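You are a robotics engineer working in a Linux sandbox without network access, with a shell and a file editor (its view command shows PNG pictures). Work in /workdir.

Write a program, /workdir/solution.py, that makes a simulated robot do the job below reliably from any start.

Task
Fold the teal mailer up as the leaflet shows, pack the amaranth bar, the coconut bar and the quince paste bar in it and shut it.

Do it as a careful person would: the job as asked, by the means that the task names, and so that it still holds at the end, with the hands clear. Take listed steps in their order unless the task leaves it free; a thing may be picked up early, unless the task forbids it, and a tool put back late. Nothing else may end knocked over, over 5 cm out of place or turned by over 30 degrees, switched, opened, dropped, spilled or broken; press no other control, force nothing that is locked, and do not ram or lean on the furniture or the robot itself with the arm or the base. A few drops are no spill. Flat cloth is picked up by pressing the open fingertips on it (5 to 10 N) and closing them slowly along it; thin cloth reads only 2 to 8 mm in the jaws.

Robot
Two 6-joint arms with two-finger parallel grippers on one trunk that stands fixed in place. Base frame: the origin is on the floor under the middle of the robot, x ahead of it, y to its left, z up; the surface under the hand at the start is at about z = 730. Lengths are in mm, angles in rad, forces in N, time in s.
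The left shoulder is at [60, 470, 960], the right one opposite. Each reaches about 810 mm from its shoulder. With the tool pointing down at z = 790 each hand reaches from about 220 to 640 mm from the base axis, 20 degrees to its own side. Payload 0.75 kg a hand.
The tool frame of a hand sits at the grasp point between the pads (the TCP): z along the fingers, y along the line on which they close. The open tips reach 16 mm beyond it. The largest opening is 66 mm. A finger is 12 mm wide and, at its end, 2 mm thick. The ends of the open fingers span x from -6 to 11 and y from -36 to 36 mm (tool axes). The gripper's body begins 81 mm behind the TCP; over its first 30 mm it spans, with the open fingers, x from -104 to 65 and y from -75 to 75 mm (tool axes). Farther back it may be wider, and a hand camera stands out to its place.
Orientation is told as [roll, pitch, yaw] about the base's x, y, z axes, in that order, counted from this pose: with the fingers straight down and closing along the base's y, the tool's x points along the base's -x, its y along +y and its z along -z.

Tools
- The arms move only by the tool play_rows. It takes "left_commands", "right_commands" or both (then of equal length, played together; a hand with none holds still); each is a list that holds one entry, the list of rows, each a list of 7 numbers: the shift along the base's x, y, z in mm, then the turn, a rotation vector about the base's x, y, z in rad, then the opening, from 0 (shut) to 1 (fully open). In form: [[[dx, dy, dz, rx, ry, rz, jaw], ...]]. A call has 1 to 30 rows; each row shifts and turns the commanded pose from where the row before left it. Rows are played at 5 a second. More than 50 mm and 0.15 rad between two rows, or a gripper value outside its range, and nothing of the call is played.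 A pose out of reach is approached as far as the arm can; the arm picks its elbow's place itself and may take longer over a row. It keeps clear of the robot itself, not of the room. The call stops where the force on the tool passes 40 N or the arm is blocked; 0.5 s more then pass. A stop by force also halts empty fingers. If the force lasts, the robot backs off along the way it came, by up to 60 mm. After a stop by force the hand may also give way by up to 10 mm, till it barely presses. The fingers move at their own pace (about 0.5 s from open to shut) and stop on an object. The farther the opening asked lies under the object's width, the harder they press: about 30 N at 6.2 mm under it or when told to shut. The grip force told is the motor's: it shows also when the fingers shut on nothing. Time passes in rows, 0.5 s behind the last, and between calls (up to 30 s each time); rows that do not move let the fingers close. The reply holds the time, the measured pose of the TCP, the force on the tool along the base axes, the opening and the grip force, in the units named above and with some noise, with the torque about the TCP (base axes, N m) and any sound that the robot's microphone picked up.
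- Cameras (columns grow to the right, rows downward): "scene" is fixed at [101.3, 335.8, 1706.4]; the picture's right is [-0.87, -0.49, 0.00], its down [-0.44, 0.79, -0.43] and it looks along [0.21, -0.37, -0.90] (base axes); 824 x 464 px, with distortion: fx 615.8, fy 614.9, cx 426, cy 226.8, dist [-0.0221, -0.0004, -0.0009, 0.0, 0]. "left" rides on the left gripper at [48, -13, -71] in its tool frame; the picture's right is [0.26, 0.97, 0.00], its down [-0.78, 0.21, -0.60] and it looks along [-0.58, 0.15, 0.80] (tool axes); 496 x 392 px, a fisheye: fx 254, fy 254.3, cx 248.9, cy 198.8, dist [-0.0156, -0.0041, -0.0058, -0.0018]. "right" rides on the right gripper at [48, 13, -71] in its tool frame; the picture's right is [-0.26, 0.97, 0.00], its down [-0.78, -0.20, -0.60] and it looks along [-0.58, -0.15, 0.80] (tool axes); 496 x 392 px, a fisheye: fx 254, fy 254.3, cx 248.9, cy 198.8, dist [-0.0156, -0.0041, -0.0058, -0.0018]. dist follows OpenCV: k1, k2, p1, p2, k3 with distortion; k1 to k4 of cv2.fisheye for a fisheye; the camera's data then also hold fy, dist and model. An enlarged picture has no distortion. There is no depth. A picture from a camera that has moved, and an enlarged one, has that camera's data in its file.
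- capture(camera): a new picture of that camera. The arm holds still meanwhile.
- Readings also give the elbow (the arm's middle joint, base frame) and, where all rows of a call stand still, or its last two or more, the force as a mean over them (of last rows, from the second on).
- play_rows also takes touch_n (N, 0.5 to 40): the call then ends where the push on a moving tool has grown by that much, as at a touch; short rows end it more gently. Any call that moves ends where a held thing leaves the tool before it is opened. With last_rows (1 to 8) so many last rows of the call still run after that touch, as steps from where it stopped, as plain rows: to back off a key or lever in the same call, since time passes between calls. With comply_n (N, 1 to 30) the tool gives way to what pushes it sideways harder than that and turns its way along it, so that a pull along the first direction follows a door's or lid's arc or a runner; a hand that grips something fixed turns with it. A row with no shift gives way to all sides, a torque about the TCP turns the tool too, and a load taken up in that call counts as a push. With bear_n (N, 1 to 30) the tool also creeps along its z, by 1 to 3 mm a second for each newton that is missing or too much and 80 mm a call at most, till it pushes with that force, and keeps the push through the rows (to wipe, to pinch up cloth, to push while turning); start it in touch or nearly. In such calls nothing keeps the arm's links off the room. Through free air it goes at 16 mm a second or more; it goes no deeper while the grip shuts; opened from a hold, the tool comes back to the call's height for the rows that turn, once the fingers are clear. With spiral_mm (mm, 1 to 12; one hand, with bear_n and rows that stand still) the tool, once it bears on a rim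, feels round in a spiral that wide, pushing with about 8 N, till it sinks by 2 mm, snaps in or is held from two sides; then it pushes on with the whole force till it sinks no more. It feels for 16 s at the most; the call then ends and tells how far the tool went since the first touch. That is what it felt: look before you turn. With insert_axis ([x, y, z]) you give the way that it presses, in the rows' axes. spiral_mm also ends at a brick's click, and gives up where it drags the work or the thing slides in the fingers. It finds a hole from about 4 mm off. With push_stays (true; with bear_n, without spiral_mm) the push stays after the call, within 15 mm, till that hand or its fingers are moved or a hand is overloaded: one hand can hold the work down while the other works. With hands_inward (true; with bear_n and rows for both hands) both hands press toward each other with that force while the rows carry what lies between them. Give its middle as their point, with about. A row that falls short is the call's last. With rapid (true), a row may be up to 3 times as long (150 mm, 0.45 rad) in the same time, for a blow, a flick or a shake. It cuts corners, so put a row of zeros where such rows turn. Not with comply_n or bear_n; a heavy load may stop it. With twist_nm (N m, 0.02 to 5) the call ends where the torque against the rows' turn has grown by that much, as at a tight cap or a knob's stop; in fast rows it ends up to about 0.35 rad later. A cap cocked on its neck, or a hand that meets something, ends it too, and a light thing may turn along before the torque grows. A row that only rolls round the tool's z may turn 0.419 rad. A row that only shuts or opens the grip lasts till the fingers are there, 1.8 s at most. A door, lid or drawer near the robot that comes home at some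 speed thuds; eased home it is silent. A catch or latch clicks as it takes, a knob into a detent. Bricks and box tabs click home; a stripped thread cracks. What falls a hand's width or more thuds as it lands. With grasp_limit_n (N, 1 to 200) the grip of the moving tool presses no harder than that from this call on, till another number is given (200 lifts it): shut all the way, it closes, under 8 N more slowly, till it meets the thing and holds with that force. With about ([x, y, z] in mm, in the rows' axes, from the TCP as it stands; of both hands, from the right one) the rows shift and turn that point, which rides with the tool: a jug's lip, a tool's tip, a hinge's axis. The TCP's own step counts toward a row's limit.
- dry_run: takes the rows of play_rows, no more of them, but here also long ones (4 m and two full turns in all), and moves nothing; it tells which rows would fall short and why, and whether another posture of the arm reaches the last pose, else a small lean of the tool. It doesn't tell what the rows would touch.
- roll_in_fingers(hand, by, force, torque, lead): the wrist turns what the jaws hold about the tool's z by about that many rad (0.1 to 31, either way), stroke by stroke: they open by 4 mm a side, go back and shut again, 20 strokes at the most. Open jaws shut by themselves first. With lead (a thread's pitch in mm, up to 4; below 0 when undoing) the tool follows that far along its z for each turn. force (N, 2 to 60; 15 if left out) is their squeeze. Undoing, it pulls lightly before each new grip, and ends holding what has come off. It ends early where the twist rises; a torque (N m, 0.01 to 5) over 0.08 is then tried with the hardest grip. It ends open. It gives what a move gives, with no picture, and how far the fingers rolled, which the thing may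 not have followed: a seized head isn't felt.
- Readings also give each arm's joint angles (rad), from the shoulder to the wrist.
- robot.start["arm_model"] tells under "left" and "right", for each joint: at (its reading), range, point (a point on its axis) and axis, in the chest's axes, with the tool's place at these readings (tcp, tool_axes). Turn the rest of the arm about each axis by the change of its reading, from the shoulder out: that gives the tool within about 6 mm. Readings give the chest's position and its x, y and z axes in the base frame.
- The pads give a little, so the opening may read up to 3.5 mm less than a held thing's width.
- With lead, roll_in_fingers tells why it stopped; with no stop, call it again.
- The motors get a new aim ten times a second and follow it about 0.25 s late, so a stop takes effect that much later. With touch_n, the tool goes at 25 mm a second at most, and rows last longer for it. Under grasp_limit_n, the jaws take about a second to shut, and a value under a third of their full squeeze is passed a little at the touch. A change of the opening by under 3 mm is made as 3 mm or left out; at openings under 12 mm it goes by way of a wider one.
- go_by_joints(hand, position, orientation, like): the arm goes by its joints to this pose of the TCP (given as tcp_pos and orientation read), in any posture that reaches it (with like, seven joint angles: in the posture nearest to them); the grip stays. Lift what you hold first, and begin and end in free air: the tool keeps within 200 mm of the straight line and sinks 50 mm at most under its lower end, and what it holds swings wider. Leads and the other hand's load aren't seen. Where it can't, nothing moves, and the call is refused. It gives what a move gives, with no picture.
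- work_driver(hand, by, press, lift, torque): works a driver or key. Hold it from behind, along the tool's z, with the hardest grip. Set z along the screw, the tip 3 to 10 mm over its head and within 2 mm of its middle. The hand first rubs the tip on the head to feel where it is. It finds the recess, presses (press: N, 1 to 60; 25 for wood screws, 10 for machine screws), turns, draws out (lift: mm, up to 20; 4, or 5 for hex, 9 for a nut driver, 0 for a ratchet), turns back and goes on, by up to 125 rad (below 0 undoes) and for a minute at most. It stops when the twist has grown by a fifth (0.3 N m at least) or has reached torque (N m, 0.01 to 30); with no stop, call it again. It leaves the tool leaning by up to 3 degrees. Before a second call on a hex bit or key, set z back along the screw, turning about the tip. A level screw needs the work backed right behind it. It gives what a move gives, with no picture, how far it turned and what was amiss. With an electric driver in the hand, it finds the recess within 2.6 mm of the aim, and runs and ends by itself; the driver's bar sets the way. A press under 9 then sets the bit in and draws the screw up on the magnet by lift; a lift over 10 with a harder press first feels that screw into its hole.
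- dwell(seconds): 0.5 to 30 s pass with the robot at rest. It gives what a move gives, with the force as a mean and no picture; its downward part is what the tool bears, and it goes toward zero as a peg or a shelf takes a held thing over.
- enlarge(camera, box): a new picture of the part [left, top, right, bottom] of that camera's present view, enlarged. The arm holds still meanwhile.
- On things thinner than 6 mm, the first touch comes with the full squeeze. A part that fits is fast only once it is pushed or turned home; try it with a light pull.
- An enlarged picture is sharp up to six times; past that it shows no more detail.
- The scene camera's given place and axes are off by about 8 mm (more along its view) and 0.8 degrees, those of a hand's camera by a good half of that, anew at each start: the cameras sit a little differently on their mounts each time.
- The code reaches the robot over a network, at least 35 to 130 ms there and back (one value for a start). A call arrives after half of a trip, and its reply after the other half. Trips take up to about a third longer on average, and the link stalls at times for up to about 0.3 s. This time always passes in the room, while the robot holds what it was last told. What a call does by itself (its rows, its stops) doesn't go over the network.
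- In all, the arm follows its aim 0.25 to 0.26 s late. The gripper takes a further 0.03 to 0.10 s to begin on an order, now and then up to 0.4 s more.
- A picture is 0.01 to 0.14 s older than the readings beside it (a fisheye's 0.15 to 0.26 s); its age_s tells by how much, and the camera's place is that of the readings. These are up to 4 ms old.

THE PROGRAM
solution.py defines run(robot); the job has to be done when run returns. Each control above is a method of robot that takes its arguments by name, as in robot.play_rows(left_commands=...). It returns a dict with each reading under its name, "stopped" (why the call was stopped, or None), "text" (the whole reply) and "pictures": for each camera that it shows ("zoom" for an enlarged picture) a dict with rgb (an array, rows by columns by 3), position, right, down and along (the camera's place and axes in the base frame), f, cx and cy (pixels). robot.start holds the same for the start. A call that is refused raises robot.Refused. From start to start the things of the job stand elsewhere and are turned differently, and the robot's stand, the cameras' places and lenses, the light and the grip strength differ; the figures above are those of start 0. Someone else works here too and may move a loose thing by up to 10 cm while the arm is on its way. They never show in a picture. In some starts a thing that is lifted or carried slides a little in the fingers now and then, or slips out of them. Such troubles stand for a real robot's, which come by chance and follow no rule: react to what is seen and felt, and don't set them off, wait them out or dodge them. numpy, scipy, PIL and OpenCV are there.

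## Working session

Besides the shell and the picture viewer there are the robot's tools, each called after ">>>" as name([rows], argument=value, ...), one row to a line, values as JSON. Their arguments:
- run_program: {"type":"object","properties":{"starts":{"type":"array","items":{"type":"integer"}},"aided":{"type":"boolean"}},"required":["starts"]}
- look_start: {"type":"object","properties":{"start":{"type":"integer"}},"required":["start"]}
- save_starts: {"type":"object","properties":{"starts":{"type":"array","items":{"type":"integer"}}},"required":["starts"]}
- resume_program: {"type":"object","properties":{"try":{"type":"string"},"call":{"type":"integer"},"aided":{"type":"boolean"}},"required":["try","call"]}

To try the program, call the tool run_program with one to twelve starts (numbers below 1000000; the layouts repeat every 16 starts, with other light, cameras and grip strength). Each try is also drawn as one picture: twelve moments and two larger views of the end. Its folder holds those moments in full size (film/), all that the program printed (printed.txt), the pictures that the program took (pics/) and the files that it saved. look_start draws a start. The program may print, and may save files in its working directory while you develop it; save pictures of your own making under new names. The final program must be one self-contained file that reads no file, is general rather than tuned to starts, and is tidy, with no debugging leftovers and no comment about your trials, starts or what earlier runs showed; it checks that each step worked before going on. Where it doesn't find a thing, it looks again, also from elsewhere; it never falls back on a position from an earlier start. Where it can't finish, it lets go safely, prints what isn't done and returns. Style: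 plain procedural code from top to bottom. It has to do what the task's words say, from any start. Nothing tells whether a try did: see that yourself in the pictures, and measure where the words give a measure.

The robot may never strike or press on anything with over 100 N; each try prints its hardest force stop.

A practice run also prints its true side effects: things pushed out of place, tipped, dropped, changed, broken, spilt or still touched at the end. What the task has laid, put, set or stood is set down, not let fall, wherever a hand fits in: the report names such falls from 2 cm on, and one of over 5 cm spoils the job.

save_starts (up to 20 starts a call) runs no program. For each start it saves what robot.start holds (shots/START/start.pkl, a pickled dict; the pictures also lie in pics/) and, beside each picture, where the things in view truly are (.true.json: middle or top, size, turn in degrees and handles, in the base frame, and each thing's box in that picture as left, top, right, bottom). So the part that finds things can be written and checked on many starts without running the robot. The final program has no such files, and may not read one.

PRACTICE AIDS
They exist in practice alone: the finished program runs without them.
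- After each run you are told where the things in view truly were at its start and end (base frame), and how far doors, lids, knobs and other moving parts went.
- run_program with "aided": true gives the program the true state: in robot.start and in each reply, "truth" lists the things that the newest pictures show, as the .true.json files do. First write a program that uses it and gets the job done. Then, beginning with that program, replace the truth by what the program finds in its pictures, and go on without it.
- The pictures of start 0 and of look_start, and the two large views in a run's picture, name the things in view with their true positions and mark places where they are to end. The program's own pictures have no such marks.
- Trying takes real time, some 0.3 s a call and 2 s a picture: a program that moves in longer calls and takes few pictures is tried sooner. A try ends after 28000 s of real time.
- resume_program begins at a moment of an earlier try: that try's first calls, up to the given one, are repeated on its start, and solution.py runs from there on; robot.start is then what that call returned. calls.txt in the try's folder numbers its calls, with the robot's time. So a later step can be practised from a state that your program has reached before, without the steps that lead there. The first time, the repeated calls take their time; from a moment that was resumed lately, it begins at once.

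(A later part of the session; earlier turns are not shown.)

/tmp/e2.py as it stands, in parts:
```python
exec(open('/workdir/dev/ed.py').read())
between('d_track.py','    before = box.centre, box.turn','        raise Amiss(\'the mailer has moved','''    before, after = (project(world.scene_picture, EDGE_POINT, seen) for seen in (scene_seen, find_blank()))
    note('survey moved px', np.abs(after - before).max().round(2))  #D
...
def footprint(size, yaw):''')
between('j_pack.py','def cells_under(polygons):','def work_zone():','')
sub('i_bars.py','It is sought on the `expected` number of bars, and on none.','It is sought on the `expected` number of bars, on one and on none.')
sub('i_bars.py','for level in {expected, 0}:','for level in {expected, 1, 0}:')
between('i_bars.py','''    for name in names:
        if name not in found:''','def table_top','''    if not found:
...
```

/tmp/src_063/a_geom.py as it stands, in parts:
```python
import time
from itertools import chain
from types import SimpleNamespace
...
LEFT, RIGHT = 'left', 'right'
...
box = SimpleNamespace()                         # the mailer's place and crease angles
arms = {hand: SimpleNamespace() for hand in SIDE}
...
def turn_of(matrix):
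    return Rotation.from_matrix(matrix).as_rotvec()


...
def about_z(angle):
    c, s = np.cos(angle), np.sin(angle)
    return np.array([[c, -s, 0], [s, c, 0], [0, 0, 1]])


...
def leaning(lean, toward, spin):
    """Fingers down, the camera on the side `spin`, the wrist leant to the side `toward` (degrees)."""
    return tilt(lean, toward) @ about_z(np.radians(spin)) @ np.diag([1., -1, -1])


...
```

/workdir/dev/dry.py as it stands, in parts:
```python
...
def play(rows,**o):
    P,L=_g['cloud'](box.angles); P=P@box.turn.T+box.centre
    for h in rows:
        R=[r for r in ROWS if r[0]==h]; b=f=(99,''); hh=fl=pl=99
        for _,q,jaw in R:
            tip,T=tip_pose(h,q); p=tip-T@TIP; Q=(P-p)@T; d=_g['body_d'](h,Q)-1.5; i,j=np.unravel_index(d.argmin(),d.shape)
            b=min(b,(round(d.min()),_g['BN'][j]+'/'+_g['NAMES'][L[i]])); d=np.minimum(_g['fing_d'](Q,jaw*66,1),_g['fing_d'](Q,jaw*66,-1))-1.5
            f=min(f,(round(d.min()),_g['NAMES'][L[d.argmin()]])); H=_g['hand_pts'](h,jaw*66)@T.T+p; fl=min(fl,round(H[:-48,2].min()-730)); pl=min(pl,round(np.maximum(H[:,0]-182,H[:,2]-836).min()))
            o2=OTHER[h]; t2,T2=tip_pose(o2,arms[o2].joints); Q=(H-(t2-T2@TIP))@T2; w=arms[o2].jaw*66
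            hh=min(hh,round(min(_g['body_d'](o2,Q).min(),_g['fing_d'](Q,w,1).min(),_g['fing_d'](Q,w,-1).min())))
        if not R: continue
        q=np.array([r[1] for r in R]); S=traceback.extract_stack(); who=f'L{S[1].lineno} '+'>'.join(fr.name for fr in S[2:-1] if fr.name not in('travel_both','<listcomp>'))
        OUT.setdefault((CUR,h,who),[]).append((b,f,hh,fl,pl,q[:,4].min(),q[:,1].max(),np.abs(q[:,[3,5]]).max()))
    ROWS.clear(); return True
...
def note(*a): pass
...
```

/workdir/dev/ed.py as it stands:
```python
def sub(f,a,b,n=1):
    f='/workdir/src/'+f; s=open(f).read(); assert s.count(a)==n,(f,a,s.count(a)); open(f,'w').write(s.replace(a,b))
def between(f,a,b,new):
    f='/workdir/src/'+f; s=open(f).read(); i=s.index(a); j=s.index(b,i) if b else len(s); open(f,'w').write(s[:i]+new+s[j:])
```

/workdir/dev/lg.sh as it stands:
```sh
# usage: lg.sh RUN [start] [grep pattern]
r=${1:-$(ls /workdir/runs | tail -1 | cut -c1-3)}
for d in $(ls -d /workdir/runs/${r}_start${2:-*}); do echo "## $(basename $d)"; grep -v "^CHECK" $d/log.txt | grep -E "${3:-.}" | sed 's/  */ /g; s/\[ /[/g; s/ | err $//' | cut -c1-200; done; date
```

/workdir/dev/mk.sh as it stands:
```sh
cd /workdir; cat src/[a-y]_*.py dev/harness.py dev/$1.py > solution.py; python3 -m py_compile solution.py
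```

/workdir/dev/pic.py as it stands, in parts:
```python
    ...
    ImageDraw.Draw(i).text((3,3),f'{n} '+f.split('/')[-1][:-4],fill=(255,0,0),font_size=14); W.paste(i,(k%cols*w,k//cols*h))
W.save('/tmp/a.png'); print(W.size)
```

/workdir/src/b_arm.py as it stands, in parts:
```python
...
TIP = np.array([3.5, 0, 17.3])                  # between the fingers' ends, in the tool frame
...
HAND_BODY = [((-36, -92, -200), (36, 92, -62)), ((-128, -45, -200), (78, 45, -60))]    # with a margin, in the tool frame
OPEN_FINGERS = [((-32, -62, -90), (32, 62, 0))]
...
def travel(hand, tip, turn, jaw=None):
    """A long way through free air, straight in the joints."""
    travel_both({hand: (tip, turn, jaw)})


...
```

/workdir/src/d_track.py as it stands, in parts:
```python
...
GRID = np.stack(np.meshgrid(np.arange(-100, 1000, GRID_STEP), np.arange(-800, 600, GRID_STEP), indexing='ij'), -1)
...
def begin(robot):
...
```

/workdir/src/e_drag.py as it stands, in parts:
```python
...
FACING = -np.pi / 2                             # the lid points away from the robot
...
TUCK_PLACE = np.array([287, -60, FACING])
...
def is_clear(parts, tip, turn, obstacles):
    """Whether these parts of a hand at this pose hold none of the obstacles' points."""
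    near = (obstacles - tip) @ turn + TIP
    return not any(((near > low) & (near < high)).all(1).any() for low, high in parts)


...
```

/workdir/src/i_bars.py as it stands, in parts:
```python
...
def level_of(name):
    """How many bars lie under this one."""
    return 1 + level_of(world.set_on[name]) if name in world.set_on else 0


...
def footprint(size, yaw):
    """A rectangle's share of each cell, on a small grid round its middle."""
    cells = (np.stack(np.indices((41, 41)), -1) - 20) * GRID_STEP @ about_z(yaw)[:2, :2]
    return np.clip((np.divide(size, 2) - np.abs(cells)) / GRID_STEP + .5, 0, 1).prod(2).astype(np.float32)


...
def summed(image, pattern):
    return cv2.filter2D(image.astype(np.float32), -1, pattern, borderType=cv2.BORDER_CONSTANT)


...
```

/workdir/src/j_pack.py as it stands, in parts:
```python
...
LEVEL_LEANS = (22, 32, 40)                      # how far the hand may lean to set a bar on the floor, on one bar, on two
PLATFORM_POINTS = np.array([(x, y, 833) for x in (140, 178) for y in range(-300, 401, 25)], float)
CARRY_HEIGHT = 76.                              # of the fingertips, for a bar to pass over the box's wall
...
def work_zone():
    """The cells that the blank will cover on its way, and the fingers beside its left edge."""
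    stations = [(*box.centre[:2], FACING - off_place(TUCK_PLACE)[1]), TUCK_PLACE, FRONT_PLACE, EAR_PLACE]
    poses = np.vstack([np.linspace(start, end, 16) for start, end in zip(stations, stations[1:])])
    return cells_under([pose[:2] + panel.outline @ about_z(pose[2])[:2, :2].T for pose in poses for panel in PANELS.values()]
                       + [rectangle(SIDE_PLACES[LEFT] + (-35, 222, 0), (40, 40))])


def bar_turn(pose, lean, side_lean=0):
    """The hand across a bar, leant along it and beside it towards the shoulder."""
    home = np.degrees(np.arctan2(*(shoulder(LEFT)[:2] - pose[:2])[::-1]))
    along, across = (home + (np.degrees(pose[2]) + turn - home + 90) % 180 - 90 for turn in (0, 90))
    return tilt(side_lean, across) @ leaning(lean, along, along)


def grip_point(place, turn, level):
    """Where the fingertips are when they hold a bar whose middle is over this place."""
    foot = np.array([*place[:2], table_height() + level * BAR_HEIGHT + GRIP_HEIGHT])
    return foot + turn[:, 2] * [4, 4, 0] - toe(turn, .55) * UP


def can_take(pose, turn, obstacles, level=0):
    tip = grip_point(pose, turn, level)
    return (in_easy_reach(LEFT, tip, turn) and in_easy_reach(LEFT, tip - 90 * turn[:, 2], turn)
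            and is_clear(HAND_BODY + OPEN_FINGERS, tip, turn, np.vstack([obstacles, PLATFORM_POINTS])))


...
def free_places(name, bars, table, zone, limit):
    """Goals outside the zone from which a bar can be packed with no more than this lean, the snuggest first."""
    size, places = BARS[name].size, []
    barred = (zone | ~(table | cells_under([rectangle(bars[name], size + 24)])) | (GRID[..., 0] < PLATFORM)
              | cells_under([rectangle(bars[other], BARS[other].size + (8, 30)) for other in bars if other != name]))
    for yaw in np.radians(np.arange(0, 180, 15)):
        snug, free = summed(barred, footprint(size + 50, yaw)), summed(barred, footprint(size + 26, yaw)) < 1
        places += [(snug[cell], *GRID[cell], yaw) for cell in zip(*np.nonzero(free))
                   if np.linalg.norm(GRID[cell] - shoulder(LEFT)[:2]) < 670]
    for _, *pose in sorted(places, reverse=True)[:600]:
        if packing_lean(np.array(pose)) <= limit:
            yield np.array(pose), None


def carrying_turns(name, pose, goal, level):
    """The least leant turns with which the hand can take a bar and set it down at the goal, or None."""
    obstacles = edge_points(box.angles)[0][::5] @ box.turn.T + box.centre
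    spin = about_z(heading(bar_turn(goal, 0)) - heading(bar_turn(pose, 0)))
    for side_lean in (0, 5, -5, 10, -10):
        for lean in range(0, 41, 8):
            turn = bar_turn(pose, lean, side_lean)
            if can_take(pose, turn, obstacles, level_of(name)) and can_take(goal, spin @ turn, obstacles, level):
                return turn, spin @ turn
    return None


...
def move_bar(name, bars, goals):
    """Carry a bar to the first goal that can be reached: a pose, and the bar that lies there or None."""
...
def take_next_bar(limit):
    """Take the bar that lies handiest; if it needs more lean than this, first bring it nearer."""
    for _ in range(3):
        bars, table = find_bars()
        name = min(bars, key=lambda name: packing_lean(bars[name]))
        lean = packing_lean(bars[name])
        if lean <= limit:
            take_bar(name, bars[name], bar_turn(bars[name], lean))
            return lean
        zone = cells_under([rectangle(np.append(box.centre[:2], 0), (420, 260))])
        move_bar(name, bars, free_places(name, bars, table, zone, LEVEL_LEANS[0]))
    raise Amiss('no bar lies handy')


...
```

```bash
cd /workdir; grep -n "^def " src/i_bars.py src/j_pack.py; tail -25 src/i_bars.py | cat -A | cut -c1-100 | tail -22
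```

```text
src/i_bars.py:13:def level_of(name):
src/i_bars.py:18:def rectangle(pose, size):
src/i_bars.py:22:def cells_under(polygons):
src/i_bars.py:29:def bar_cells(name, pose, margin):
src/i_bars.py:33:def footprint(size, yaw):
src/i_bars.py:39:def frame(outer, inner, yaw):
src/i_bars.py:45:def summed(image, pattern):
src/i_bars.py:49:def fit_bar(picture, camera, colour, size, start):
src/i_bars.py:76:def laid_out(image, picture, camera, height):
src/i_bars.py:80:def bare_table(picture, camera):
src/i_bars.py:89:def bar_in(picture, camera, name, expected):
src/j_pack.py:3:def find_bars():
src/j_pack.py:22:def table_top(maps):
src/j_pack.py:41:def work_zone():
src/j_pack.py:49:def bar_turn(pose, lean, side_lean=0):
src/j_pack.py:56:def grip_point(place, turn, level):
src/j_pack.py:62:def can_take(pose, turn, obstacles, level=0):
src/j_pack.py:68:def packing_lean(pose):
src/j_pack.py:73:def free_places(name, bars, table, zone, limit):
src/j_pack.py:87:def carrying_turns(name, pose, goal, level):
src/j_pack.py:99:def sight_bar(name, pose, turn):
src/j_pack.py:113:def take_bar(name, pose, turn):
src/j_pack.py:128:def holds_bar():
src/j_pack.py:132:def check_load():
src/j_pack.py:137:def let_go_bar():
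src/j_pack.py:142:def set_down(tip):
src/j_pack.py:154:def move_bar(name, bars, goals):
src/j_pack.py:175:def stands_out(name, under):
src/j_pack.py:180:def clear_work_zone():
src/j_pack.py:195:def take_next_bar(limit):
src/j_pack.py:209:def look_into_box():
src/j_pack.py:220:def pack_bar(level):
    (_, green, blue), bar = picture['channels'], BARS[name]$
    hue = (green - blue) / picture['warm'][0].clip(1)$
    colour = [image * ((hue > bar.hues[0]) & (hue < bar.hues[1])) for image in picture['warm']]$
    cluttered = np.nan_to_num(1 - bare_table(picture, camera), nan=.4)$
    yaws, found = np.radians(np.arange(0, 180, 10)), [(None, 0)]$
    for level in {expected, 1, 0}:$
        amount, share, yellow = (np.nan_to_num(laid_out(image, picture, camera, table_height() + (le
                                 for image in (*colour, hue * colour[0]))$
        scores = [summed(share.clip(0, .4), frame((86, 35), (62, 19), yaw) - frame((112, 57), (96, 4
                  - .2 * summed(cluttered, frame((135, 85), (115, 65), yaw)) for yaw in yaws]$
        best = np.max(scores, 0) * (np.linalg.norm(GRID - camera[0][:2], axis=2) < 380)$
        for cell in map(tuple, np.argwhere((best > .08) & (best == cv2.dilate(best, np.ones((13, 13)
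            yaw = yaws[np.argmax([score[cell] for score in scores])]$
            ends, label = frame((80, 22), (56, 22), yaw), frame((36, 12), (0, 0), yaw)$
            end_hue = summed(yellow, ends)[cell] / max(summed(amount, ends)[cell], 1)$
            if (bar is min(BARS.values(), key=lambda bar: abs(bar.end_hue - end_hue))$
                    and summed(share, label)[cell] < .8 * summed(share, ends)[cell]):$
                pose, fitting = fit_bar(picture, camera, colour, bar.size, np.array([*GRID[cell], ya
                if abs(pose[3] - level * BAR_HEIGHT) < 20:$
                    found.append((pose, fitting + best[cell] - .1 * (level != expected)))$
    pose, mark = max(found, key=lambda pair: pair[1])$
    return pose, mark * (mark > .8)$
```

```bash
cd /workdir; python3 - <<'EOF'
s=open('/tmp/e2.py').read()
i=s.index("between('i_bars.py','''    for name in names:")
s="exec(open('/workdir/dev/ed.py').read())\n"+s[i:].replace("between('i_bars.py'","between('j_pack.py'",1)
exec(s)
EOF
sh dev/mk.sh g1; S=17 python3 dev/dry.py | cut -c1-170 | head -70; python3 dev/pk.py
```

```text
4 r L1149 crease_flap>prise>prise>toe_to_edge>place_tip>move body (85, 'cube/front') fing (8, 'front') hand 43 low 83 plat 4 q2 0.71 q5 0.56 q46 0.4
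4 r L1149 crease_flap>prise>prise>toe_to_edge>touch_down body (78, 'cube/front') fing (6, 'front') hand 43 low 75 plat 1 q2 0.73 q5 0.54 q46 0.3
4 r L1149 crease_flap>prise>prise>toe_to_edge body (76, 'cube/front') fing (-2, 'front') hand 39 low 75 plat 1 q2 0.73 q5 0.54 q46 0.4
4 r L1149 crease_flap>toe_to_edge>place_tip>move body (77, 'cube/right front ear') fing (7, 'front') hand 66 low 83 plat 1 q2 0.57 q5 0.43 q46 0.4
4 r L1149 crease_flap>toe_to_edge>touch_down body (70, 'cube/right front ear') fing (8, 'front') hand 65 low 75 plat 1 q2 0.59 q5 0.41 q46 0.4
4 r L1149 crease_flap>toe_to_edge body (68, 'cube/right front ear') fing (2, 'front') hand 59 low 75 plat 1 q2 0.60 q5 0.41 q46 0.4
6 r L1241 move body (5, 'rail/right wing') fing (-5, 'right back ear') hand 81 low 35 plat 60 q2 0.66 q5 0.30 q46 2.6
7 r L1240 place_tip>move body (42, 'rail/right inner') fing (6, 'right front ear') hand 99 low 36 plat 7 q2 0.51 q5 0.55 q46 2.4
8 l L1241 move body (5, 'rail/left wing') fing (-5, 'left back ear') hand 81 low 35 plat 60 q2 0.76 q5 0.10 q46 2.8
8 l L1244 move body (11, 'housing/left wing') fing (12, 'left wing') hand 87 low 55 plat 62 q2 0.70 q5 0.11 q46 2.8
8 l L1245 draw_back>move body (47, 'housing/left wing') fing (36, 'left back ear') hand 99 low 67 plat 63 q2 0.59 q5 0.20 q46 2.7
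9 l L1240 place_tip>move body (42, 'rail/left inner') fing (6, 'left front ear') hand 99 low 36 plat 7 q2 0.59 q5 0.38 q46 2.5
11 l L1296 move body (65, 'rail/left wing') fing (7, 'left inner') hand 99 low 69 plat 5 q2 0.55 q5 0.30 q46 2.8
11 l L1298 swing body (20, 'cube/tuck') fing (-2, 'left inner') hand 47 low 69 plat 6 q2 0.70 q5 0.31 q46 2.8
12 l L1359 wall_stands>travel body (82, 'rail/tuck') fing (22, 'left inner') hand 99 low 99 plat 84 q2 0.38 q5 0.54 q46 2.8
12 l L1360 roll_in>place_tip>move body (41, 'rail/left inner') fing (39, 'left inner') hand 99 low 96 plat 24 q2 0.50 q5 0.39 q46 2.9
12 l L1360 roll_in body (12, 'wrist/tuck') fing (-6, 'left inner') hand 40 low 99 plat 13 q2 0.92 q5 0.41 q46 2.8
12 l L1372 wall_stands>travel body (50, 'rail/tuck') fing (43, 'tuck') hand 99 low 99 plat 84 q2 0.55 q5 0.54 q46 2.8
12 l L1380 stand_by>travel body (90, 'rail/left wing') fing (31, 'left wing') hand 99 low 99 plat 81 q2 0.45 q5 0.52 q46 2.8
14 r L1296 move body (72, 'rail/right wing') fing (7, 'right inner') hand 99 low 69 plat 7 q2 0.53 q5 0.29 q46 2.9
14 r L1298 swing body (14, 'cube/tuck') fing (-2, 'right inner') hand 47 low 69 plat 8 q2 0.64 q5 0.29 q46 2.9
15 r L1359 wall_stands>travel body (80, 'rail/tuck') fing (21, 'right inner') hand 99 low 99 plat 84 q2 0.35 q5 0.53 q46 2.9
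15 r L1360 roll_in>place_tip>move body (41, 'rail/right inner') fing (39, 'right inner') hand 99 low 96 plat 24 q2 0.47 q5 0.38 q46 2.9
15 r L1360 roll_in body (26, 'cube/tuck') fing (-6, 'right inner') hand 40 low 99 plat 15 q2 0.86 q5 0.40 q46 2.9
15 r L1372 wall_stands>travel body (54, 'rail/tuck') fing (54, 'tuck') hand 99 low 99 plat 84 q2 0.49 q5 0.53 q46 2.9
16 r L1431  body (4, 'cube/right wing') fing (-5, 'right wing') hand 99 low 68 plat 53 q2 1.05 q5 0.56 q46 2.7
17 r L1417 hold_front>grip_front>place_tip>move body (2, 'rail/right wing') fing (8, 'right top') hand 99 low 65 plat 43 q2 0.65 q5 0.31 q46 1.7
17 r L1417 hold_front>move body (2, 'rail/right wing') fing (-1, 'front') hand 99 low 65 plat 45 q2 0.65 q5 0.31 q46 1.7
17 l L1431  body (4, 'cube/left wing') fing (-4, 'left wing') hand 99 low 68 plat 54 q2 0.96 q5 0.70 q46 2.5
18 l L1457 draw_back>move body (73, 'cube/lid') fing (-2, 'left wing') hand 99 low 99 plat 83 q2 0.53 q5 0.87 q46 2.5
22 r L1504  body (7, 'rail/tuck') fing (-12, 'tuck') hand 34 low 77 plat 19 q2 0.84 q5 0.56 q46 1.1
22 r L1506 move body (7, 'rail/tuck') fing (-3, 'tuck') hand 44 low 77 plat 19 q2 0.66 q5 0.56 q46 1.0
22 r L1510 move body (7, 'rail/tuck') fing (-3, 'tuck') hand 44 low 77 plat 19 q2 0.66 q5 0.56 q46 1.0
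22 r L1511 lift>move body (12, 'rail/tuck') fing (-12, 'tuck') hand 47 low 83 plat 19 q2 0.64 q5 0.57 q46 1.0
22 r L1512 draw_back>move body (47, 'rail/tuck') fing (-8, 'tuck') hand 72 low 99 plat 23 q2 0.55 q5 0.63 q46 0.9
0  q(8)>609,244,180 c(0)>320,248,180 [] | a(14) c(14) q(14) 0.3s
1  a(8)>559,105,143 c(8)>560,104,143 ['a/q', 'c/a'] | c(14) a(14) q(14) 0.3s
2  a(0)>536,176,90 c(0)>472,176,90 [] | a(14) c(14) q(19)>317,125,177 q(14) 0.6s
3  c(0)>320,212,180 [] | a(14) c(14) q(14) 0.2s
4  a(0)>464,200,180 c(0)>492,136,180 [] | a(14) c(14) q(14) 0.8s
5  c(0)>320,212,180 [] | c(14) q(14) a(22) 0.2s
6  c(0)>320,248,180 [] | a(14) c(14) q(14) 0.4s
7  a(0)>416,208,-180 c(0)>524,212,180 [] | a(14) c(14) q(16) 0.3s
8  q(26)>521,178,86 a(16)>592,175,90 c(0)>428,184,-180 [] | a(14) c(14) q(14) 0.6s
9  a(24)>540,126,88 c(0)>540,126,88 ['c/a'] | c(20) a(20) q(41)>375,153,172 q(14) 0.5s
10  a(8)>521,148,180 c(0)>521,148,180 ['c/a'] | c(14) a(14) q(41)>551,149,172 q(14) 0.6s
11  c(0)>468,200,180 [] | a(14) c(14) q(28) 0.2s
12  q(8)>605,200,180 a(0)>500,200,-180 [] | a(14) q(14) c(8)>601,204,-180 c(14) 1.4s
13  a(0)>552,192,-180 q(0)>448,192,180 c(0)>504,128,180 [] | a(14) c(14) q(14) 0.6s
14  a(16)>598,139,160 FAIL there is no handy place for the coconut bar 0.5s
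15  [] | a(14) q(14) FAIL there is no handy place for the coconut bar 3.4s
```

```bash
cd /workdir; sh dev/lg.sh 061 30 | head -24 | cut -c1-220; sh dev/lg.sh 062 30 | head -20| cut -c1-260; grep -l "plat" dev/*.py; grep -h "keeps\|clear\|short" runs/062_start30/log.txt | head
```

```text
## 061_start30
VARIANT 100 6 15
STEP 0 find the mailer
STEP 1 make room on the table
[24 t=39] saw qui [606. 131. -1.] 158 1.33 true [597, 139, 738] 160 t0
[26 t=43] saw ama [342. 70. -3.] 80 1.35 true [334, 78, 738] -100 t0
[31 t=50] ama gripped true [334, 77, 738] -99 t0 tip [342. 69. 734.] w 34.3 g 6.4 (438,-93,-130,t0) 
[36 t=58] ama down true [592, 141, 751] -21 t0 tip [605. 132. 746.] w 34.3 g 6.1 (438,-93,-130,t0) 
[39 t=62] ama left true [592, 141, 754] -21 t0 tip [578. 142. 829.] w 44.5 g 0.0 (438,-93,-130,t0) 
[45 t=70] saw ama [600. 133. 16.] 158 1.21 true [592, 141, 754] -21 t0
[47 t=74] saw coc [268. 116. -1.] 107 1.31 true [259, 122, 738] 108 t0
[52 t=81] coc gripped true [262, 123, 738] 108 t0 tip [270. 116. 735.] w 31.6 g 5.1 (438,-93,-130,t0) 
[57 t=90] coc down true [588, 142, 769] 160 t0 tip [599. 134. 765.] w 32.0 g 5.4 (438,-93,-130,t0) 
[60 t=94] coc left true [588, 142, 770] 160 t0 tip [576. 143. 850.] w 39.8 g 0.1 (438,-93,-130,t0) 
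STEP 2 crease the tuck flap
[74 t=120] dragged 1 1 est (352,-70,-111) (346,-64,-110,t0) 
[81 t=132] dragged 1 1 est (317,-61,-100) (311,-57,-99,t0) 
[88 t=143] dragged 1 1 est (303,-60,-95) (297,-56,-94,t0) 
[95 t=152] dragged 1 1 est (296,-60,-93) (290,-56,-92,t0) 
[102 t=163] dragged 1 1 est (292,-61,-91) (285,-57,-90,t0) 
[104 t=166] look l 112 0.87 [1 0 0] (285,-57,-90,t0)
[108 t=174] look r 101 0.95 [1 0 1] (285,-57,-90,t0)
[114 t=182] prising tuck=34 (280,-53,-92,t0) tip [29 216 36] miss [10 0 -7] F [-3 18 1] w 65.9
[116 t=184] prised tuck=12 (280,-53,-92,t0) tip [18 233 43] miss [-1 0 0] F [4 -9 1] w 65.9
## 062_start30
VARIANT 100 6 15 12 6
STEP 0 find the mailer
STEP 1 make room on the table
[24 t=39] saw qui [607. 131. -0.] 158 1.33 true [597, 139, 738] 160 t0
[26 t=42] saw ama [342. 70. -3.] 80 1.34 true [334, 78, 738] -100 t0
[30 t=49] ama gripped true [336, 77, 738] -99 t0 tip [343. 67. 734.] w 34.3 g 5.9 (438,-93,-130,t0) 
[35 t=56] ama down true [592, 141, 751] -20 t0 tip [606. 131. 746.] w 34.7 g 6.1 (438,-93,-130,t0) 
[38 t=60] ama left true [592, 143, 753] -21 t0 tip [581. 142. 832.] w 44.5 g 0.1 (438,-93,-130,t0) 
[44 t=69] saw ama [601. 135. 16.] 158 1.23 true [592, 143, 753] -21 t0
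[46 t=72] saw coc [268. 115. -1.] 107 1.3 true [259, 122, 738] 108 t0
[49 t=76] AMISS make room on the table | a move was cut short (out of reach) | at ['clear_work_zone', 'move_bar', 'take_bar']
[61 t=93] saw ama [601. 135. 16.] 158 1.2 true [592, 143, 753] -21 t0
[63 t=97] saw coc [268. 115. -1.] 107 1.29 true [259, 122, 738] 108 t0
[67 t=102] coc gripped true [260, 122, 738] 108 t0 tip [270. 111. 733.] w 31.6 g 9.2 (438,-93,-130,t0) 
[72 t=111] coc down true [589, 144, 767] 160 t0 tip [604. 134. 767.] w 31.6 g 9.1 (438,-93,-130,t0) 
[75 t=115] coc left true [589, 144, 769] 160 t0 tip [579. 145. 852.] w 40.6 g 0.1 (438,-93,-130,t0) 
STEP 2 crease the tuck flap
 drag l way [-274. 85.] lag [2. 10. -3.] F [9. -1. 5.] spot [-178. 0.]
 drag r way [-39. -4.] lag [-6. -1. 1.] F [3. 1. -1.] spot [178. 0.]
dev/dry.py
dev/opt.py
dev/pl.py
dev/pl2.py
[49 t=76] AMISS make room on the table | a move was cut short (out of reach) | at ['clear_work_zone', 'move_bar', 'take_bar']
```

>>> look_start(start=15)

```text
clock: 0.0
left_tcp_pos: [361.8, 210.2, 1047.4]
left_orientation: [0.009, 0.009, 0.0]
left_ft_force: [0.7, 0.3, 0.1]
left_wrist_torque: [0.0, 0.0, 0.0]
left_width: 65.9
left_gripper_force: 0.1
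left_joint angles: [0.71, 0.14, 0.0, 1.438, 0.0, 1.578, 0.709]
left_elbow: [136.0, 403.9, 1249.1]
right_tcp_pos: [289.2, -25.5, 1043.2]
right_orientation: [-0.011, 0.005, 0.003]
right_ft_force: [-0.3, -0.3, -0.3]
right_wrist_torque: [-0.01, 0.0, 0.0]
right_width: 65.9
right_gripper_force: 0.0
right_joint angles: [1.094, 0.555, 0.0, 0.817, 0.0, 1.784, 1.091]
right_elbow: [155.8, -285.1, 1183.9]
chest position: [-0.1, -0.0, 960.0]
chest axes: [[1.0, 0.0, 0.0], [0.0, 1.0, 0.0], [0.0, 0.0, 1.0]]
pictures: runs/064_start15/pics/000_scene.png, runs/064_start15/pics/000_right.png, runs/064_start15/pics/000_left.png
```

View /workdir/runs/064_start15/pics/000_scene.png

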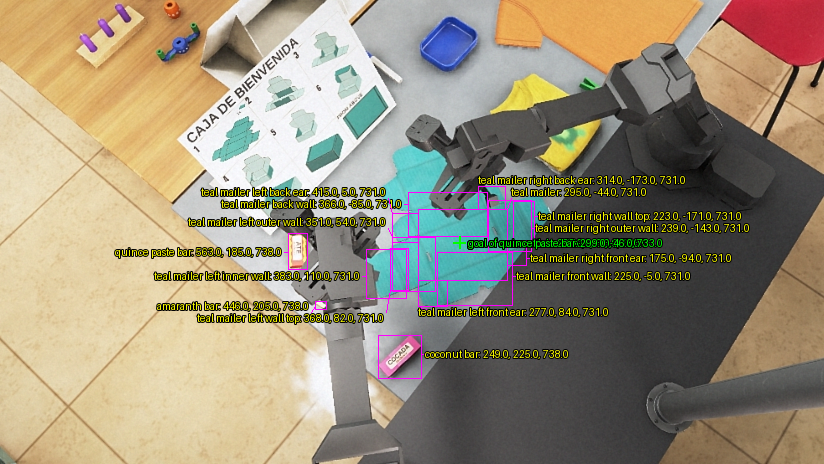

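```bash
cd /workdir; cat > dev/h1.py <<'EOF'
def body(robot):
    begin(robot); box.centre = np.array([375, -42, 731.5]); first = True
    travel(LEFT, np.array([350, 200, 850.]), leaning(0, 0, 90), 1)
    for yaw in (90, 110, 70, 135, 180):
      for lean, side in ((0, 0), (14, 0), (24, 0), (0, -10), (14, -5), (14, -10), (14, -15), (14, 10)):
        lo, hi = 200, 330
        for _ in range(6):
            x = (lo + hi) / 2; pose = np.array([x, 220, np.radians(yaw)]); turn = bar_turn(pose, lean, side)
            place = grip_point(pose, turn, 0) - turn @ TIP
            r = robot.r.dry_run(left_commands=[[[*map(float, place - arms[LEFT].command[0]), *map(float, turn_of(turn @ arms[LEFT].command[1].T)), .8]]])
            bad = 'short' in r['text'] and 'No row' not in r['text'] and 'none' not in r['text']
            if first or (yaw, lean, side) == (90, 0, 0): note(x, r['text'][:400]); first = False
            lo, hi = (x, hi) if bad else (lo, x)
        mine = next((x for x in range(200, 340) if is_clear(HAND_BODY + OPEN_FINGERS, grip_point(np.array([x, 220, 0]), turn, 0), turn, PLATFORM_POINTS)), 0)
        note(yaw, lean, side, 'robot', round(hi), 'mine', mine)
EOF
sh dev/mk.sh h1
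```

```text
(no output)
```

>>> run_program(starts=[15], aided=true)

```text
start 15: the program ran to its end; ended at 33 s after 243 calls; force stops 0; side effects: none; picture: runs/065_start15/film.png
truly, at the start (base frame, mm): teal mailer middle [295.0, -44.0, 731.0], turned -120.0 degrees; amaranth bar middle [446.0, 205.0, 738.0], turned -85.0 degrees; teal mailer inside top [299.0, -46.0, 733.0], turned -120.0 degrees; coconut bar middle [249.0, 225.0, 738.0], turned -98.0 degrees; quince paste bar middle [563.0, 185.0, 738.0], turned 134.0 degrees; teal mailer front wall middle [225.0, -5.0, 731.0], turned to 0.0 degrees (shut 90.0, open 0.0); teal mailer back wall middle [366.0, -85.0, 731.0], turned to -0.0 degrees (shut 90.0, open 0.0); teal mailer left outer wall middle [351.0, 54.0, 731.0], turned to -0.0 degrees (shut 90.0, open 0.0); teal mailer left inner wall middle [383.0, 110.0, 731.0], turned to -0.0 degrees (shut 90.0, open 0.0); teal mailer left front ear middle [277.0, 84.0, 731.0], turned to -0.0 degrees (shut 90.0, open 0.0); teal mailer right outer wall middle [239.0, -143.0, 731.0], turned to -0.0 degrees (shut 90.0, open 0.0); teal mailer left back ear middle [415.0, 5.0, 731.0], turned to 0.0 degrees (shut 90.0, open 0.0); teal mailer right front ear middle [175.0, -94.0, 731.0], turned to -0.0 degrees (shut 90.0, open 0.0); teal mailer left wall top middle [368.0, 82.0, 731.0], turned to -0.0 degrees (shut 90.0, open 0.0); teal mailer right back ear middle [314.0, -173.0, 731.0], turned to 0.0 degrees (shut 90.0, open 0.0); teal mailer right wall top middle [223.0, -171.0, 731.0], turned to -0.0 degrees (shut 90.0, open 0.0)
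truly, at the end (base frame, mm): teal mailer middle [295.0, -44.0, 731.0], turned -120.0 degrees; amaranth bar middle [446.0, 205.0, 738.0], turned -85.0 degrees; teal mailer inside top [299.0, -46.0, 733.0], turned -120.0 degrees; coconut bar middle [249.0, 225.0, 738.0], turned -98.0 degrees; quince paste bar middle [563.0, 185.0, 738.0], turned 134.0 degrees; teal mailer left inner wall middle [383.0, 110.0, 731.0], turned to -0.0 degrees (shut 90.0, open 0.0); teal mailer left wall top middle [368.0, 82.0, 731.0], turned to -0.0 degrees (shut 90.0, open 0.0); teal mailer left front ear middle [277.0, 84.0, 731.0], turned to -0.0 degrees (shut 90.0, open 0.0); teal mailer left outer wall middle [351.0, 54.0, 731.0], turned to -0.0 degrees (shut 90.0, open 0.0); folded t-shirt middle [333.0, -385.0, 761.0], turned -89.0 degrees; teal mailer left back ear middle [415.0, 5.0, 731.0], turned to 0.0 degrees (shut 90.0, open 0.0); folded t-shirt middle [325.0, -393.0, 740.0], turned -91.0 degrees; teal mailer right lid wing middle [389.0, -205.0, 731.0], turned to 0.0 degrees (shut 90.0, open 0.0); teal mailer front wall middle [225.0, -5.0, 731.0], turned to 0.0 degrees (shut 90.0, open 0.0); teal mailer right back ear middle [314.0, -173.0, 731.0], turned to 0.0 degrees (shut 90.0, open 0.0); teal mailer left lid wing middle [481.0, -43.0, 731.0], turned to 0.0 degrees (shut 90.0, open 0.0)
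truly, parts that move: teal mailer front wall turns from 90 (shut) to 0 (open) degrees: 0 at the start, 0 to 0 on the way, 0 at the end; teal mailer back wall turns from 90 (shut) to 0 (open) degrees: -0 at the start, -0 to -0 on the way, -0 at the end; teal mailer left outer wall turns from 90 (shut) to 0 (open) degrees: -0 at the start, -0 to -0 on the way, -0 at the end; teal mailer left inner wall turns from 90 (shut) to 0 (open) degrees: -0 at the start, -0 to -0 on the way, -0 at the end; teal mailer left front ear turns from 90 (shut) to 0 (open) degrees: -0 at the start, -0 to -0 on the way, -0 at the end; teal mailer right outer wall turns from 90 (shut) to 0 (open) degrees: -0 at the start, -0 to -0 on the way, -0 at the end; teal mailer left back ear turns from 90 (shut) to 0 (open) degrees: 0 at the start, 0 to 0 on the way, 0 at the end; teal mailer right front ear turns from 90 (shut) to 0 (open) degrees: -0 at the start, -0 to -0 on the way, -0 at the end
```

```bash
cd /workdir; cut -c1-330 runs/065_start15/log.txt
```

```text
265.0 every row is in reach
232.5 left hand would fall short: row 1 (row 1: the arm would meet the robot's body; short by 21.0 mm and 0.0 rad; no clear posture reaches the last pose from here; it does with the tool turned by [0.0, 0.262, 0.0] rad about the base axes)
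248.75 left hand would fall short: row 1 (row 1: the arm would meet the robot's body; short by 7.0 mm and 0.0 rad; no clear posture reaches the last pose from here; it does with the tool turned by [0.0, 0.262, 0.0] rad about the base axes)
256.875 every row is in reach
252.8125 every row is in reach
250.78125 left hand would fall short: row 1 (row 1: the arm would meet the robot's body; short by 4.0 mm and 0.0 rad; no clear posture reaches the last pose from here; it does with the tool turned by [0.0, 0.262, 0.0] rad about the base axes)
90 0 0 robot 253 mine 270
90 14 0 robot 253 mine 270
90 24 0 robot 253 mine 270
90 0 -10 robot 224 mine 255
90 14 -5 robot 245 mine 263
90 14 -10 robot 235 mine 256
90 14 -15 robot 220 mine 246
90 14 10 robot 269 mine 288
110 0 0 robot 251 mine 269
110 14 0 robot 259 mine 278
110 24 0 robot 269 mine 287
110 0 -10 robot 230 mine 260
110 14 -5 robot 251 mine 270
110 14 -10 robot 243 mine 262
110 14 -15 robot 230 mine 253
110 14 10 robot 275 mine 297
70 0 0 robot 255 mine 275
70 14 0 robot 247 mine 265
70 24 0 robot 243 mine 264
70 0 -10 robot 232 mine 259
70 14 -5 robot 239 mine 257
70 14 -10 robot 226 mine 250
70 14 -15 robot 220 mine 234
70 14 10 robot 263 mine 284
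135 0 0 robot 239 mine 264
135 14 0 robot 257 mine 280
135 24 0 robot 275 mine 297
135 0 -10 robot 253 mine 271
135 14 -5 robot 263 mine 284
135 14 -10 robot 269 mine 293
135 14 -15 robot 275 mine 303
135 14 10 robot 243 mine 268
180 0 0 robot 239 mine 253
180 14 0 robot 261 mine 279
180 24 0 robot 273 mine 302
180 0 -10 robot 239 mine 253
180 14 -5 robot 261 mine 280
180 14 -10 robot 261 mine 280
180 14 -15 robot 261 mine 282
180 14 10 robot 259 mine 280
```

```bash
cd /workdir; python3 - <<'EOF'
exec(open('/workdir/dev/ed.py').read())
sub('j_pack.py','for x in (140, 178) for y','for x in (130, 168) for y')
sub('j_pack.py','(0, 5, -5, 10, -10)','(0, 5, -5, 10, -10, -15)')
EOF
sh dev/mk.sh g1; python3 dev/pk.py
cat > dev/sweep.py <<'EOF'
import sys; sys.argv=['x','999']
src=open('/workdir/dev/dry.py').read().replace("fl=min(fl,round(H[:-48,2].min()-730))","SW.append((CUR[0],H[H[:,2]<790])); fl=min(fl,round(H[:-48,2].min()-730))")
SW=[]; exec(src)
im=np.full((250,250,3),255,np.uint8); lab=np.zeros((250,250),int)
low=np.full((250,250),99.)
for st,H in SW:
    if st>18: continue
    for x,y,z in H:
        i,j=int((700-x)/2),int((400-y)/2)
        if 0<=i<250 and 0<=j<250 and z-730<low[i,j]: low[i,j]=z-730; lab[i,j]=st
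low=cv2.erode(low,np.ones((5,5)))
for h,c in((56,(200,255,200)),(40,(0,200,255)),(24,(0,0,255))): im[low<h]=c
box.centre=np.array([*TUCK_PLACE[:2],731.5]); box.turn=about_z(FACING); z=work_zone()
for x,y in GRID[z&~(cv2.erode(z.astype(np.uint8),np.ones((3,3)))>0)]:
    i,j=int((700-x)/2),int((400-y)/2)
    if 0<=i<250 and 0<=j<250: im[i,j]=0
im=cv2.resize(im,None,fx=3,fy=3,interpolation=0)
for v in range(250,700,50): cv2.line(im,(0,int((700-v)*1.5)),(750,int((700-v)*1.5)),(180,180,180)); cv2.putText(im,str(v),(2,int((700-v)*1.5)),0,.4,0)
for v in range(-50,400,50): cv2.line(im,(int((400-v)*1.5),0),(int((400-v)*1.5),750),(180,180,180)); cv2.putText(im,str(v),(int((400-v)*1.5),12),0,.4,0)
cv2.imwrite('/tmp/a.png',im)
for st in range(2,19):
    P=np.vstack([H for s,H in SW if s==st]+[np.zeros((0,3))]); P=P[(P[:,1]>120)&(P[:,2]<786)]
    if len(P): _print(st,'x %.0f..%.0f ymax %.0f zmin %.0f'%(P[:,0].min(),P[:,0].max(),P[:,1].max(),P[:,2].min()-730))
EOF
S=17 python3 dev/sweep.py
```

```text
0  q(8)>609,244,180 c(0)>320,248,180 [] | a(14) c(14) q(14) 0.3s
1  a(8)>559,105,143 c(8)>560,104,143 ['a/q', 'c/a'] | c(14) a(14) q(14) 0.3s
2  a(0)>536,176,90 c(0)>472,176,90 [] | a(14) c(14) q(19)>317,125,177 q(14) 0.6s
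3  c(0)>320,212,180 [] | a(14) c(14) q(14) 0.2s
4  a(0)>464,200,180 c(0)>492,136,180 [] | a(14) c(14) q(14) 0.8s
5  c(0)>320,212,180 [] | c(14) q(14) a(22) 0.2s
6  c(0)>320,248,180 [] | a(14) c(14) q(14) 0.4s
7  a(0)>416,208,-180 c(0)>524,212,180 [] | a(14) c(14) q(16) 0.3s
8  q(26)>521,178,86 a(16)>592,175,90 c(0)>428,184,-180 [] | a(14) c(14) q(14) 0.6s
9  a(24)>540,126,88 c(0)>540,126,88 ['c/a'] | c(20) a(20) q(41)>375,153,172 q(14) 0.5s
10  a(8)>521,148,180 c(0)>521,148,180 ['c/a'] | c(14) a(14) q(41)>551,149,172 q(14) 0.6s
11  c(0)>468,200,180 [] | a(14) c(14) q(28) 0.2s
12  q(8)>605,200,180 a(0)>500,200,-180 [] | a(14) c(14) q(14) 0.9s
13  a(0)>552,192,-180 q(0)>448,192,180 c(0)>504,128,180 [] | a(14) c(14) q(14) 0.5s
14  a(16)>598,139,160 c(19)>599,138,163 ['a/q', 'c/a'] | c(14) a(14) q(14) 0.3s
15  [] | a(14) q(14) c(40)>603,248,-176 c(14) 0.6s
4 x 440..488 ymax 135 zmin 47
5 x 319..423 ymax 199 zmin 34
8 x 290..491 ymax 203 zmin 27
9 x 216..405 ymax 207 zmin 29
11 x 279..388 ymax 203 zmin -0
12 x 304..379 ymax 173 zmin 32
```

View /tmp/a.png

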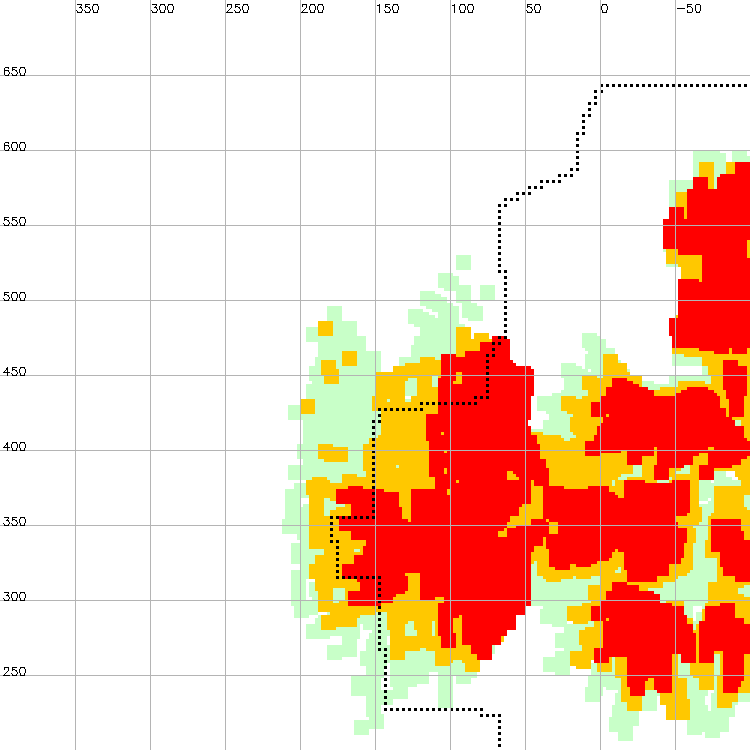

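```bash
cd /workdir; python3 - <<'EOF'
exec(open('/workdir/dev/ed.py').read())
sub('j_pack.py','''def free_places(name, bars, table, zone, limit):
    """Goals outside the zone from which a bar can be packed with no more than this lean, the snuggest first."""''','''def free_places(name, bars, table, zone, limit, nearest=False):
    """Goals outside the zone from which a bar can be packed with no more than this lean, the snuggest or nearest first."""''')
sub('j_pack.py','''        snug, free = summed(barred, footprint(size + 50, yaw)), summed(barred, footprint(size + 26, yaw)) < 1
        places += [(snug[cell], *GRID[cell], yaw) for cell in zip(*np.nonzero(free))
''','''        free = summed(barred, footprint(size + 26, yaw)) < 1
        worth = (-np.linalg.norm(GRID - bars[name][:2], axis=2) if nearest
                 else summed(barred, footprint(size + 50, yaw)))
        places += [(worth[cell], *GRID[cell], yaw) for cell in zip(*np.nonzero(free))
''')
sub('j_pack.py','sorted(places, reverse=True)[:600]','sorted(places, reverse=True)[:1500]')
sub('j_pack.py','move_bar(name, bars, free_places(name, bars, table, zone, LEVEL_LEANS[0]))','move_bar(name, bars, free_places(name, bars, table, zone, limit - 4, nearest=True))')
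EOF
sh dev/mk.sh g1; python3 dev/pk.py | sed -n '3p;10,11p;16p'; sh dev/mk.sh g1
```

```text
2  a(0)>536,176,90 c(0)>472,176,90 [] | a(14) c(14) q(32)>600,142,87 q(24)>600,142,88 q(24)>600,142,88 FAIL no bar lies handy 1.1s
9  a(24)>540,126,88 c(0)>540,126,88 ['c/a'] | c(20) a(20) q(41)>622,103,127 q(28) 0.5s
10  a(8)>521,148,180 c(0)>521,148,180 ['c/a'] | c(14) a(14) q(41)>619,140,157 q(18) 0.5s
15  [] | a(14) q(14) c(40)>292,217,94 c(14) 0.6s
```

```bash
cd /workdir; python3 - <<'EOF'
exec(open('/workdir/dev/ed.py').read())
sub('j_pack.py','zone, limit - 4, nearest=True','zone, 18, nearest=True')
between('j_pack.py','    for side_lean in (0, 5, -5','    return None','''    for lean, side_lean in sorted(product(range(0, 41, 8), range(-15, 11, 5)), key=lambda pair: pair[0] + 3 * abs(pair[1])):
        turn = bar_turn(pose, lean, side_lean)
        if can_take(pose, turn, obstacles, level_of(name)) and can_take(goal, spin @ turn, obstacles, level):
            return turn, spin @ turn
''')
sub('a_geom.py','import chain','import chain, product')
EOF
python3 dev/pk.py; sh dev/mk.sh g1
```

```text
0  q(8)>609,244,180 c(0)>320,248,180 [] | a(14) c(14) q(14) 0.3s
1  a(8)>559,105,143 c(8)>560,104,143 ['a/q', 'c/a'] | c(14) a(14) q(14) 0.3s
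2  a(0)>536,176,90 c(0)>472,176,90 [] | a(14) c(14) q(19)>597,148,132 q(14) 0.6s
3  c(0)>320,212,180 [] | a(14) c(14) q(14) 0.2s
4  a(0)>464,200,180 c(0)>492,136,180 [] | a(14) c(14) q(14) 0.8s
5  c(0)>320,212,180 [] | c(14) q(14) a(22) 0.2s
6  c(0)>320,248,180 [] | a(14) c(14) q(14) 0.4s
7  a(0)>416,208,-180 c(0)>524,212,180 [] | a(14) c(14) q(16) 0.3s
8  q(26)>521,178,86 a(16)>592,175,90 c(0)>428,184,-180 [] | a(14) c(14) q(14) 0.6s
9  a(24)>540,126,88 c(0)>540,126,88 ['c/a'] | c(20) a(20) q(41)>606,115,142 q(20) 0.5s
10  a(8)>521,148,180 c(0)>521,148,180 ['c/a'] | c(14) a(14) q(41)>619,140,157 q(18) 0.5s
11  c(0)>468,200,180 [] | a(14) c(14) q(28) 0.2s
12  q(8)>605,200,180 a(0)>500,200,-180 [] | a(14) c(14) q(14) 0.9s
13  a(0)>552,192,-180 q(0)>448,192,180 c(0)>504,128,180 [] | a(14) c(14) q(14) 0.5s
14  a(16)>598,139,160 c(19)>599,138,163 ['a/q', 'c/a'] | c(14) a(14) q(14) 0.3s
15  [] | a(14) q(14) c(13)>291,219,91 c(14) 0.5s
```

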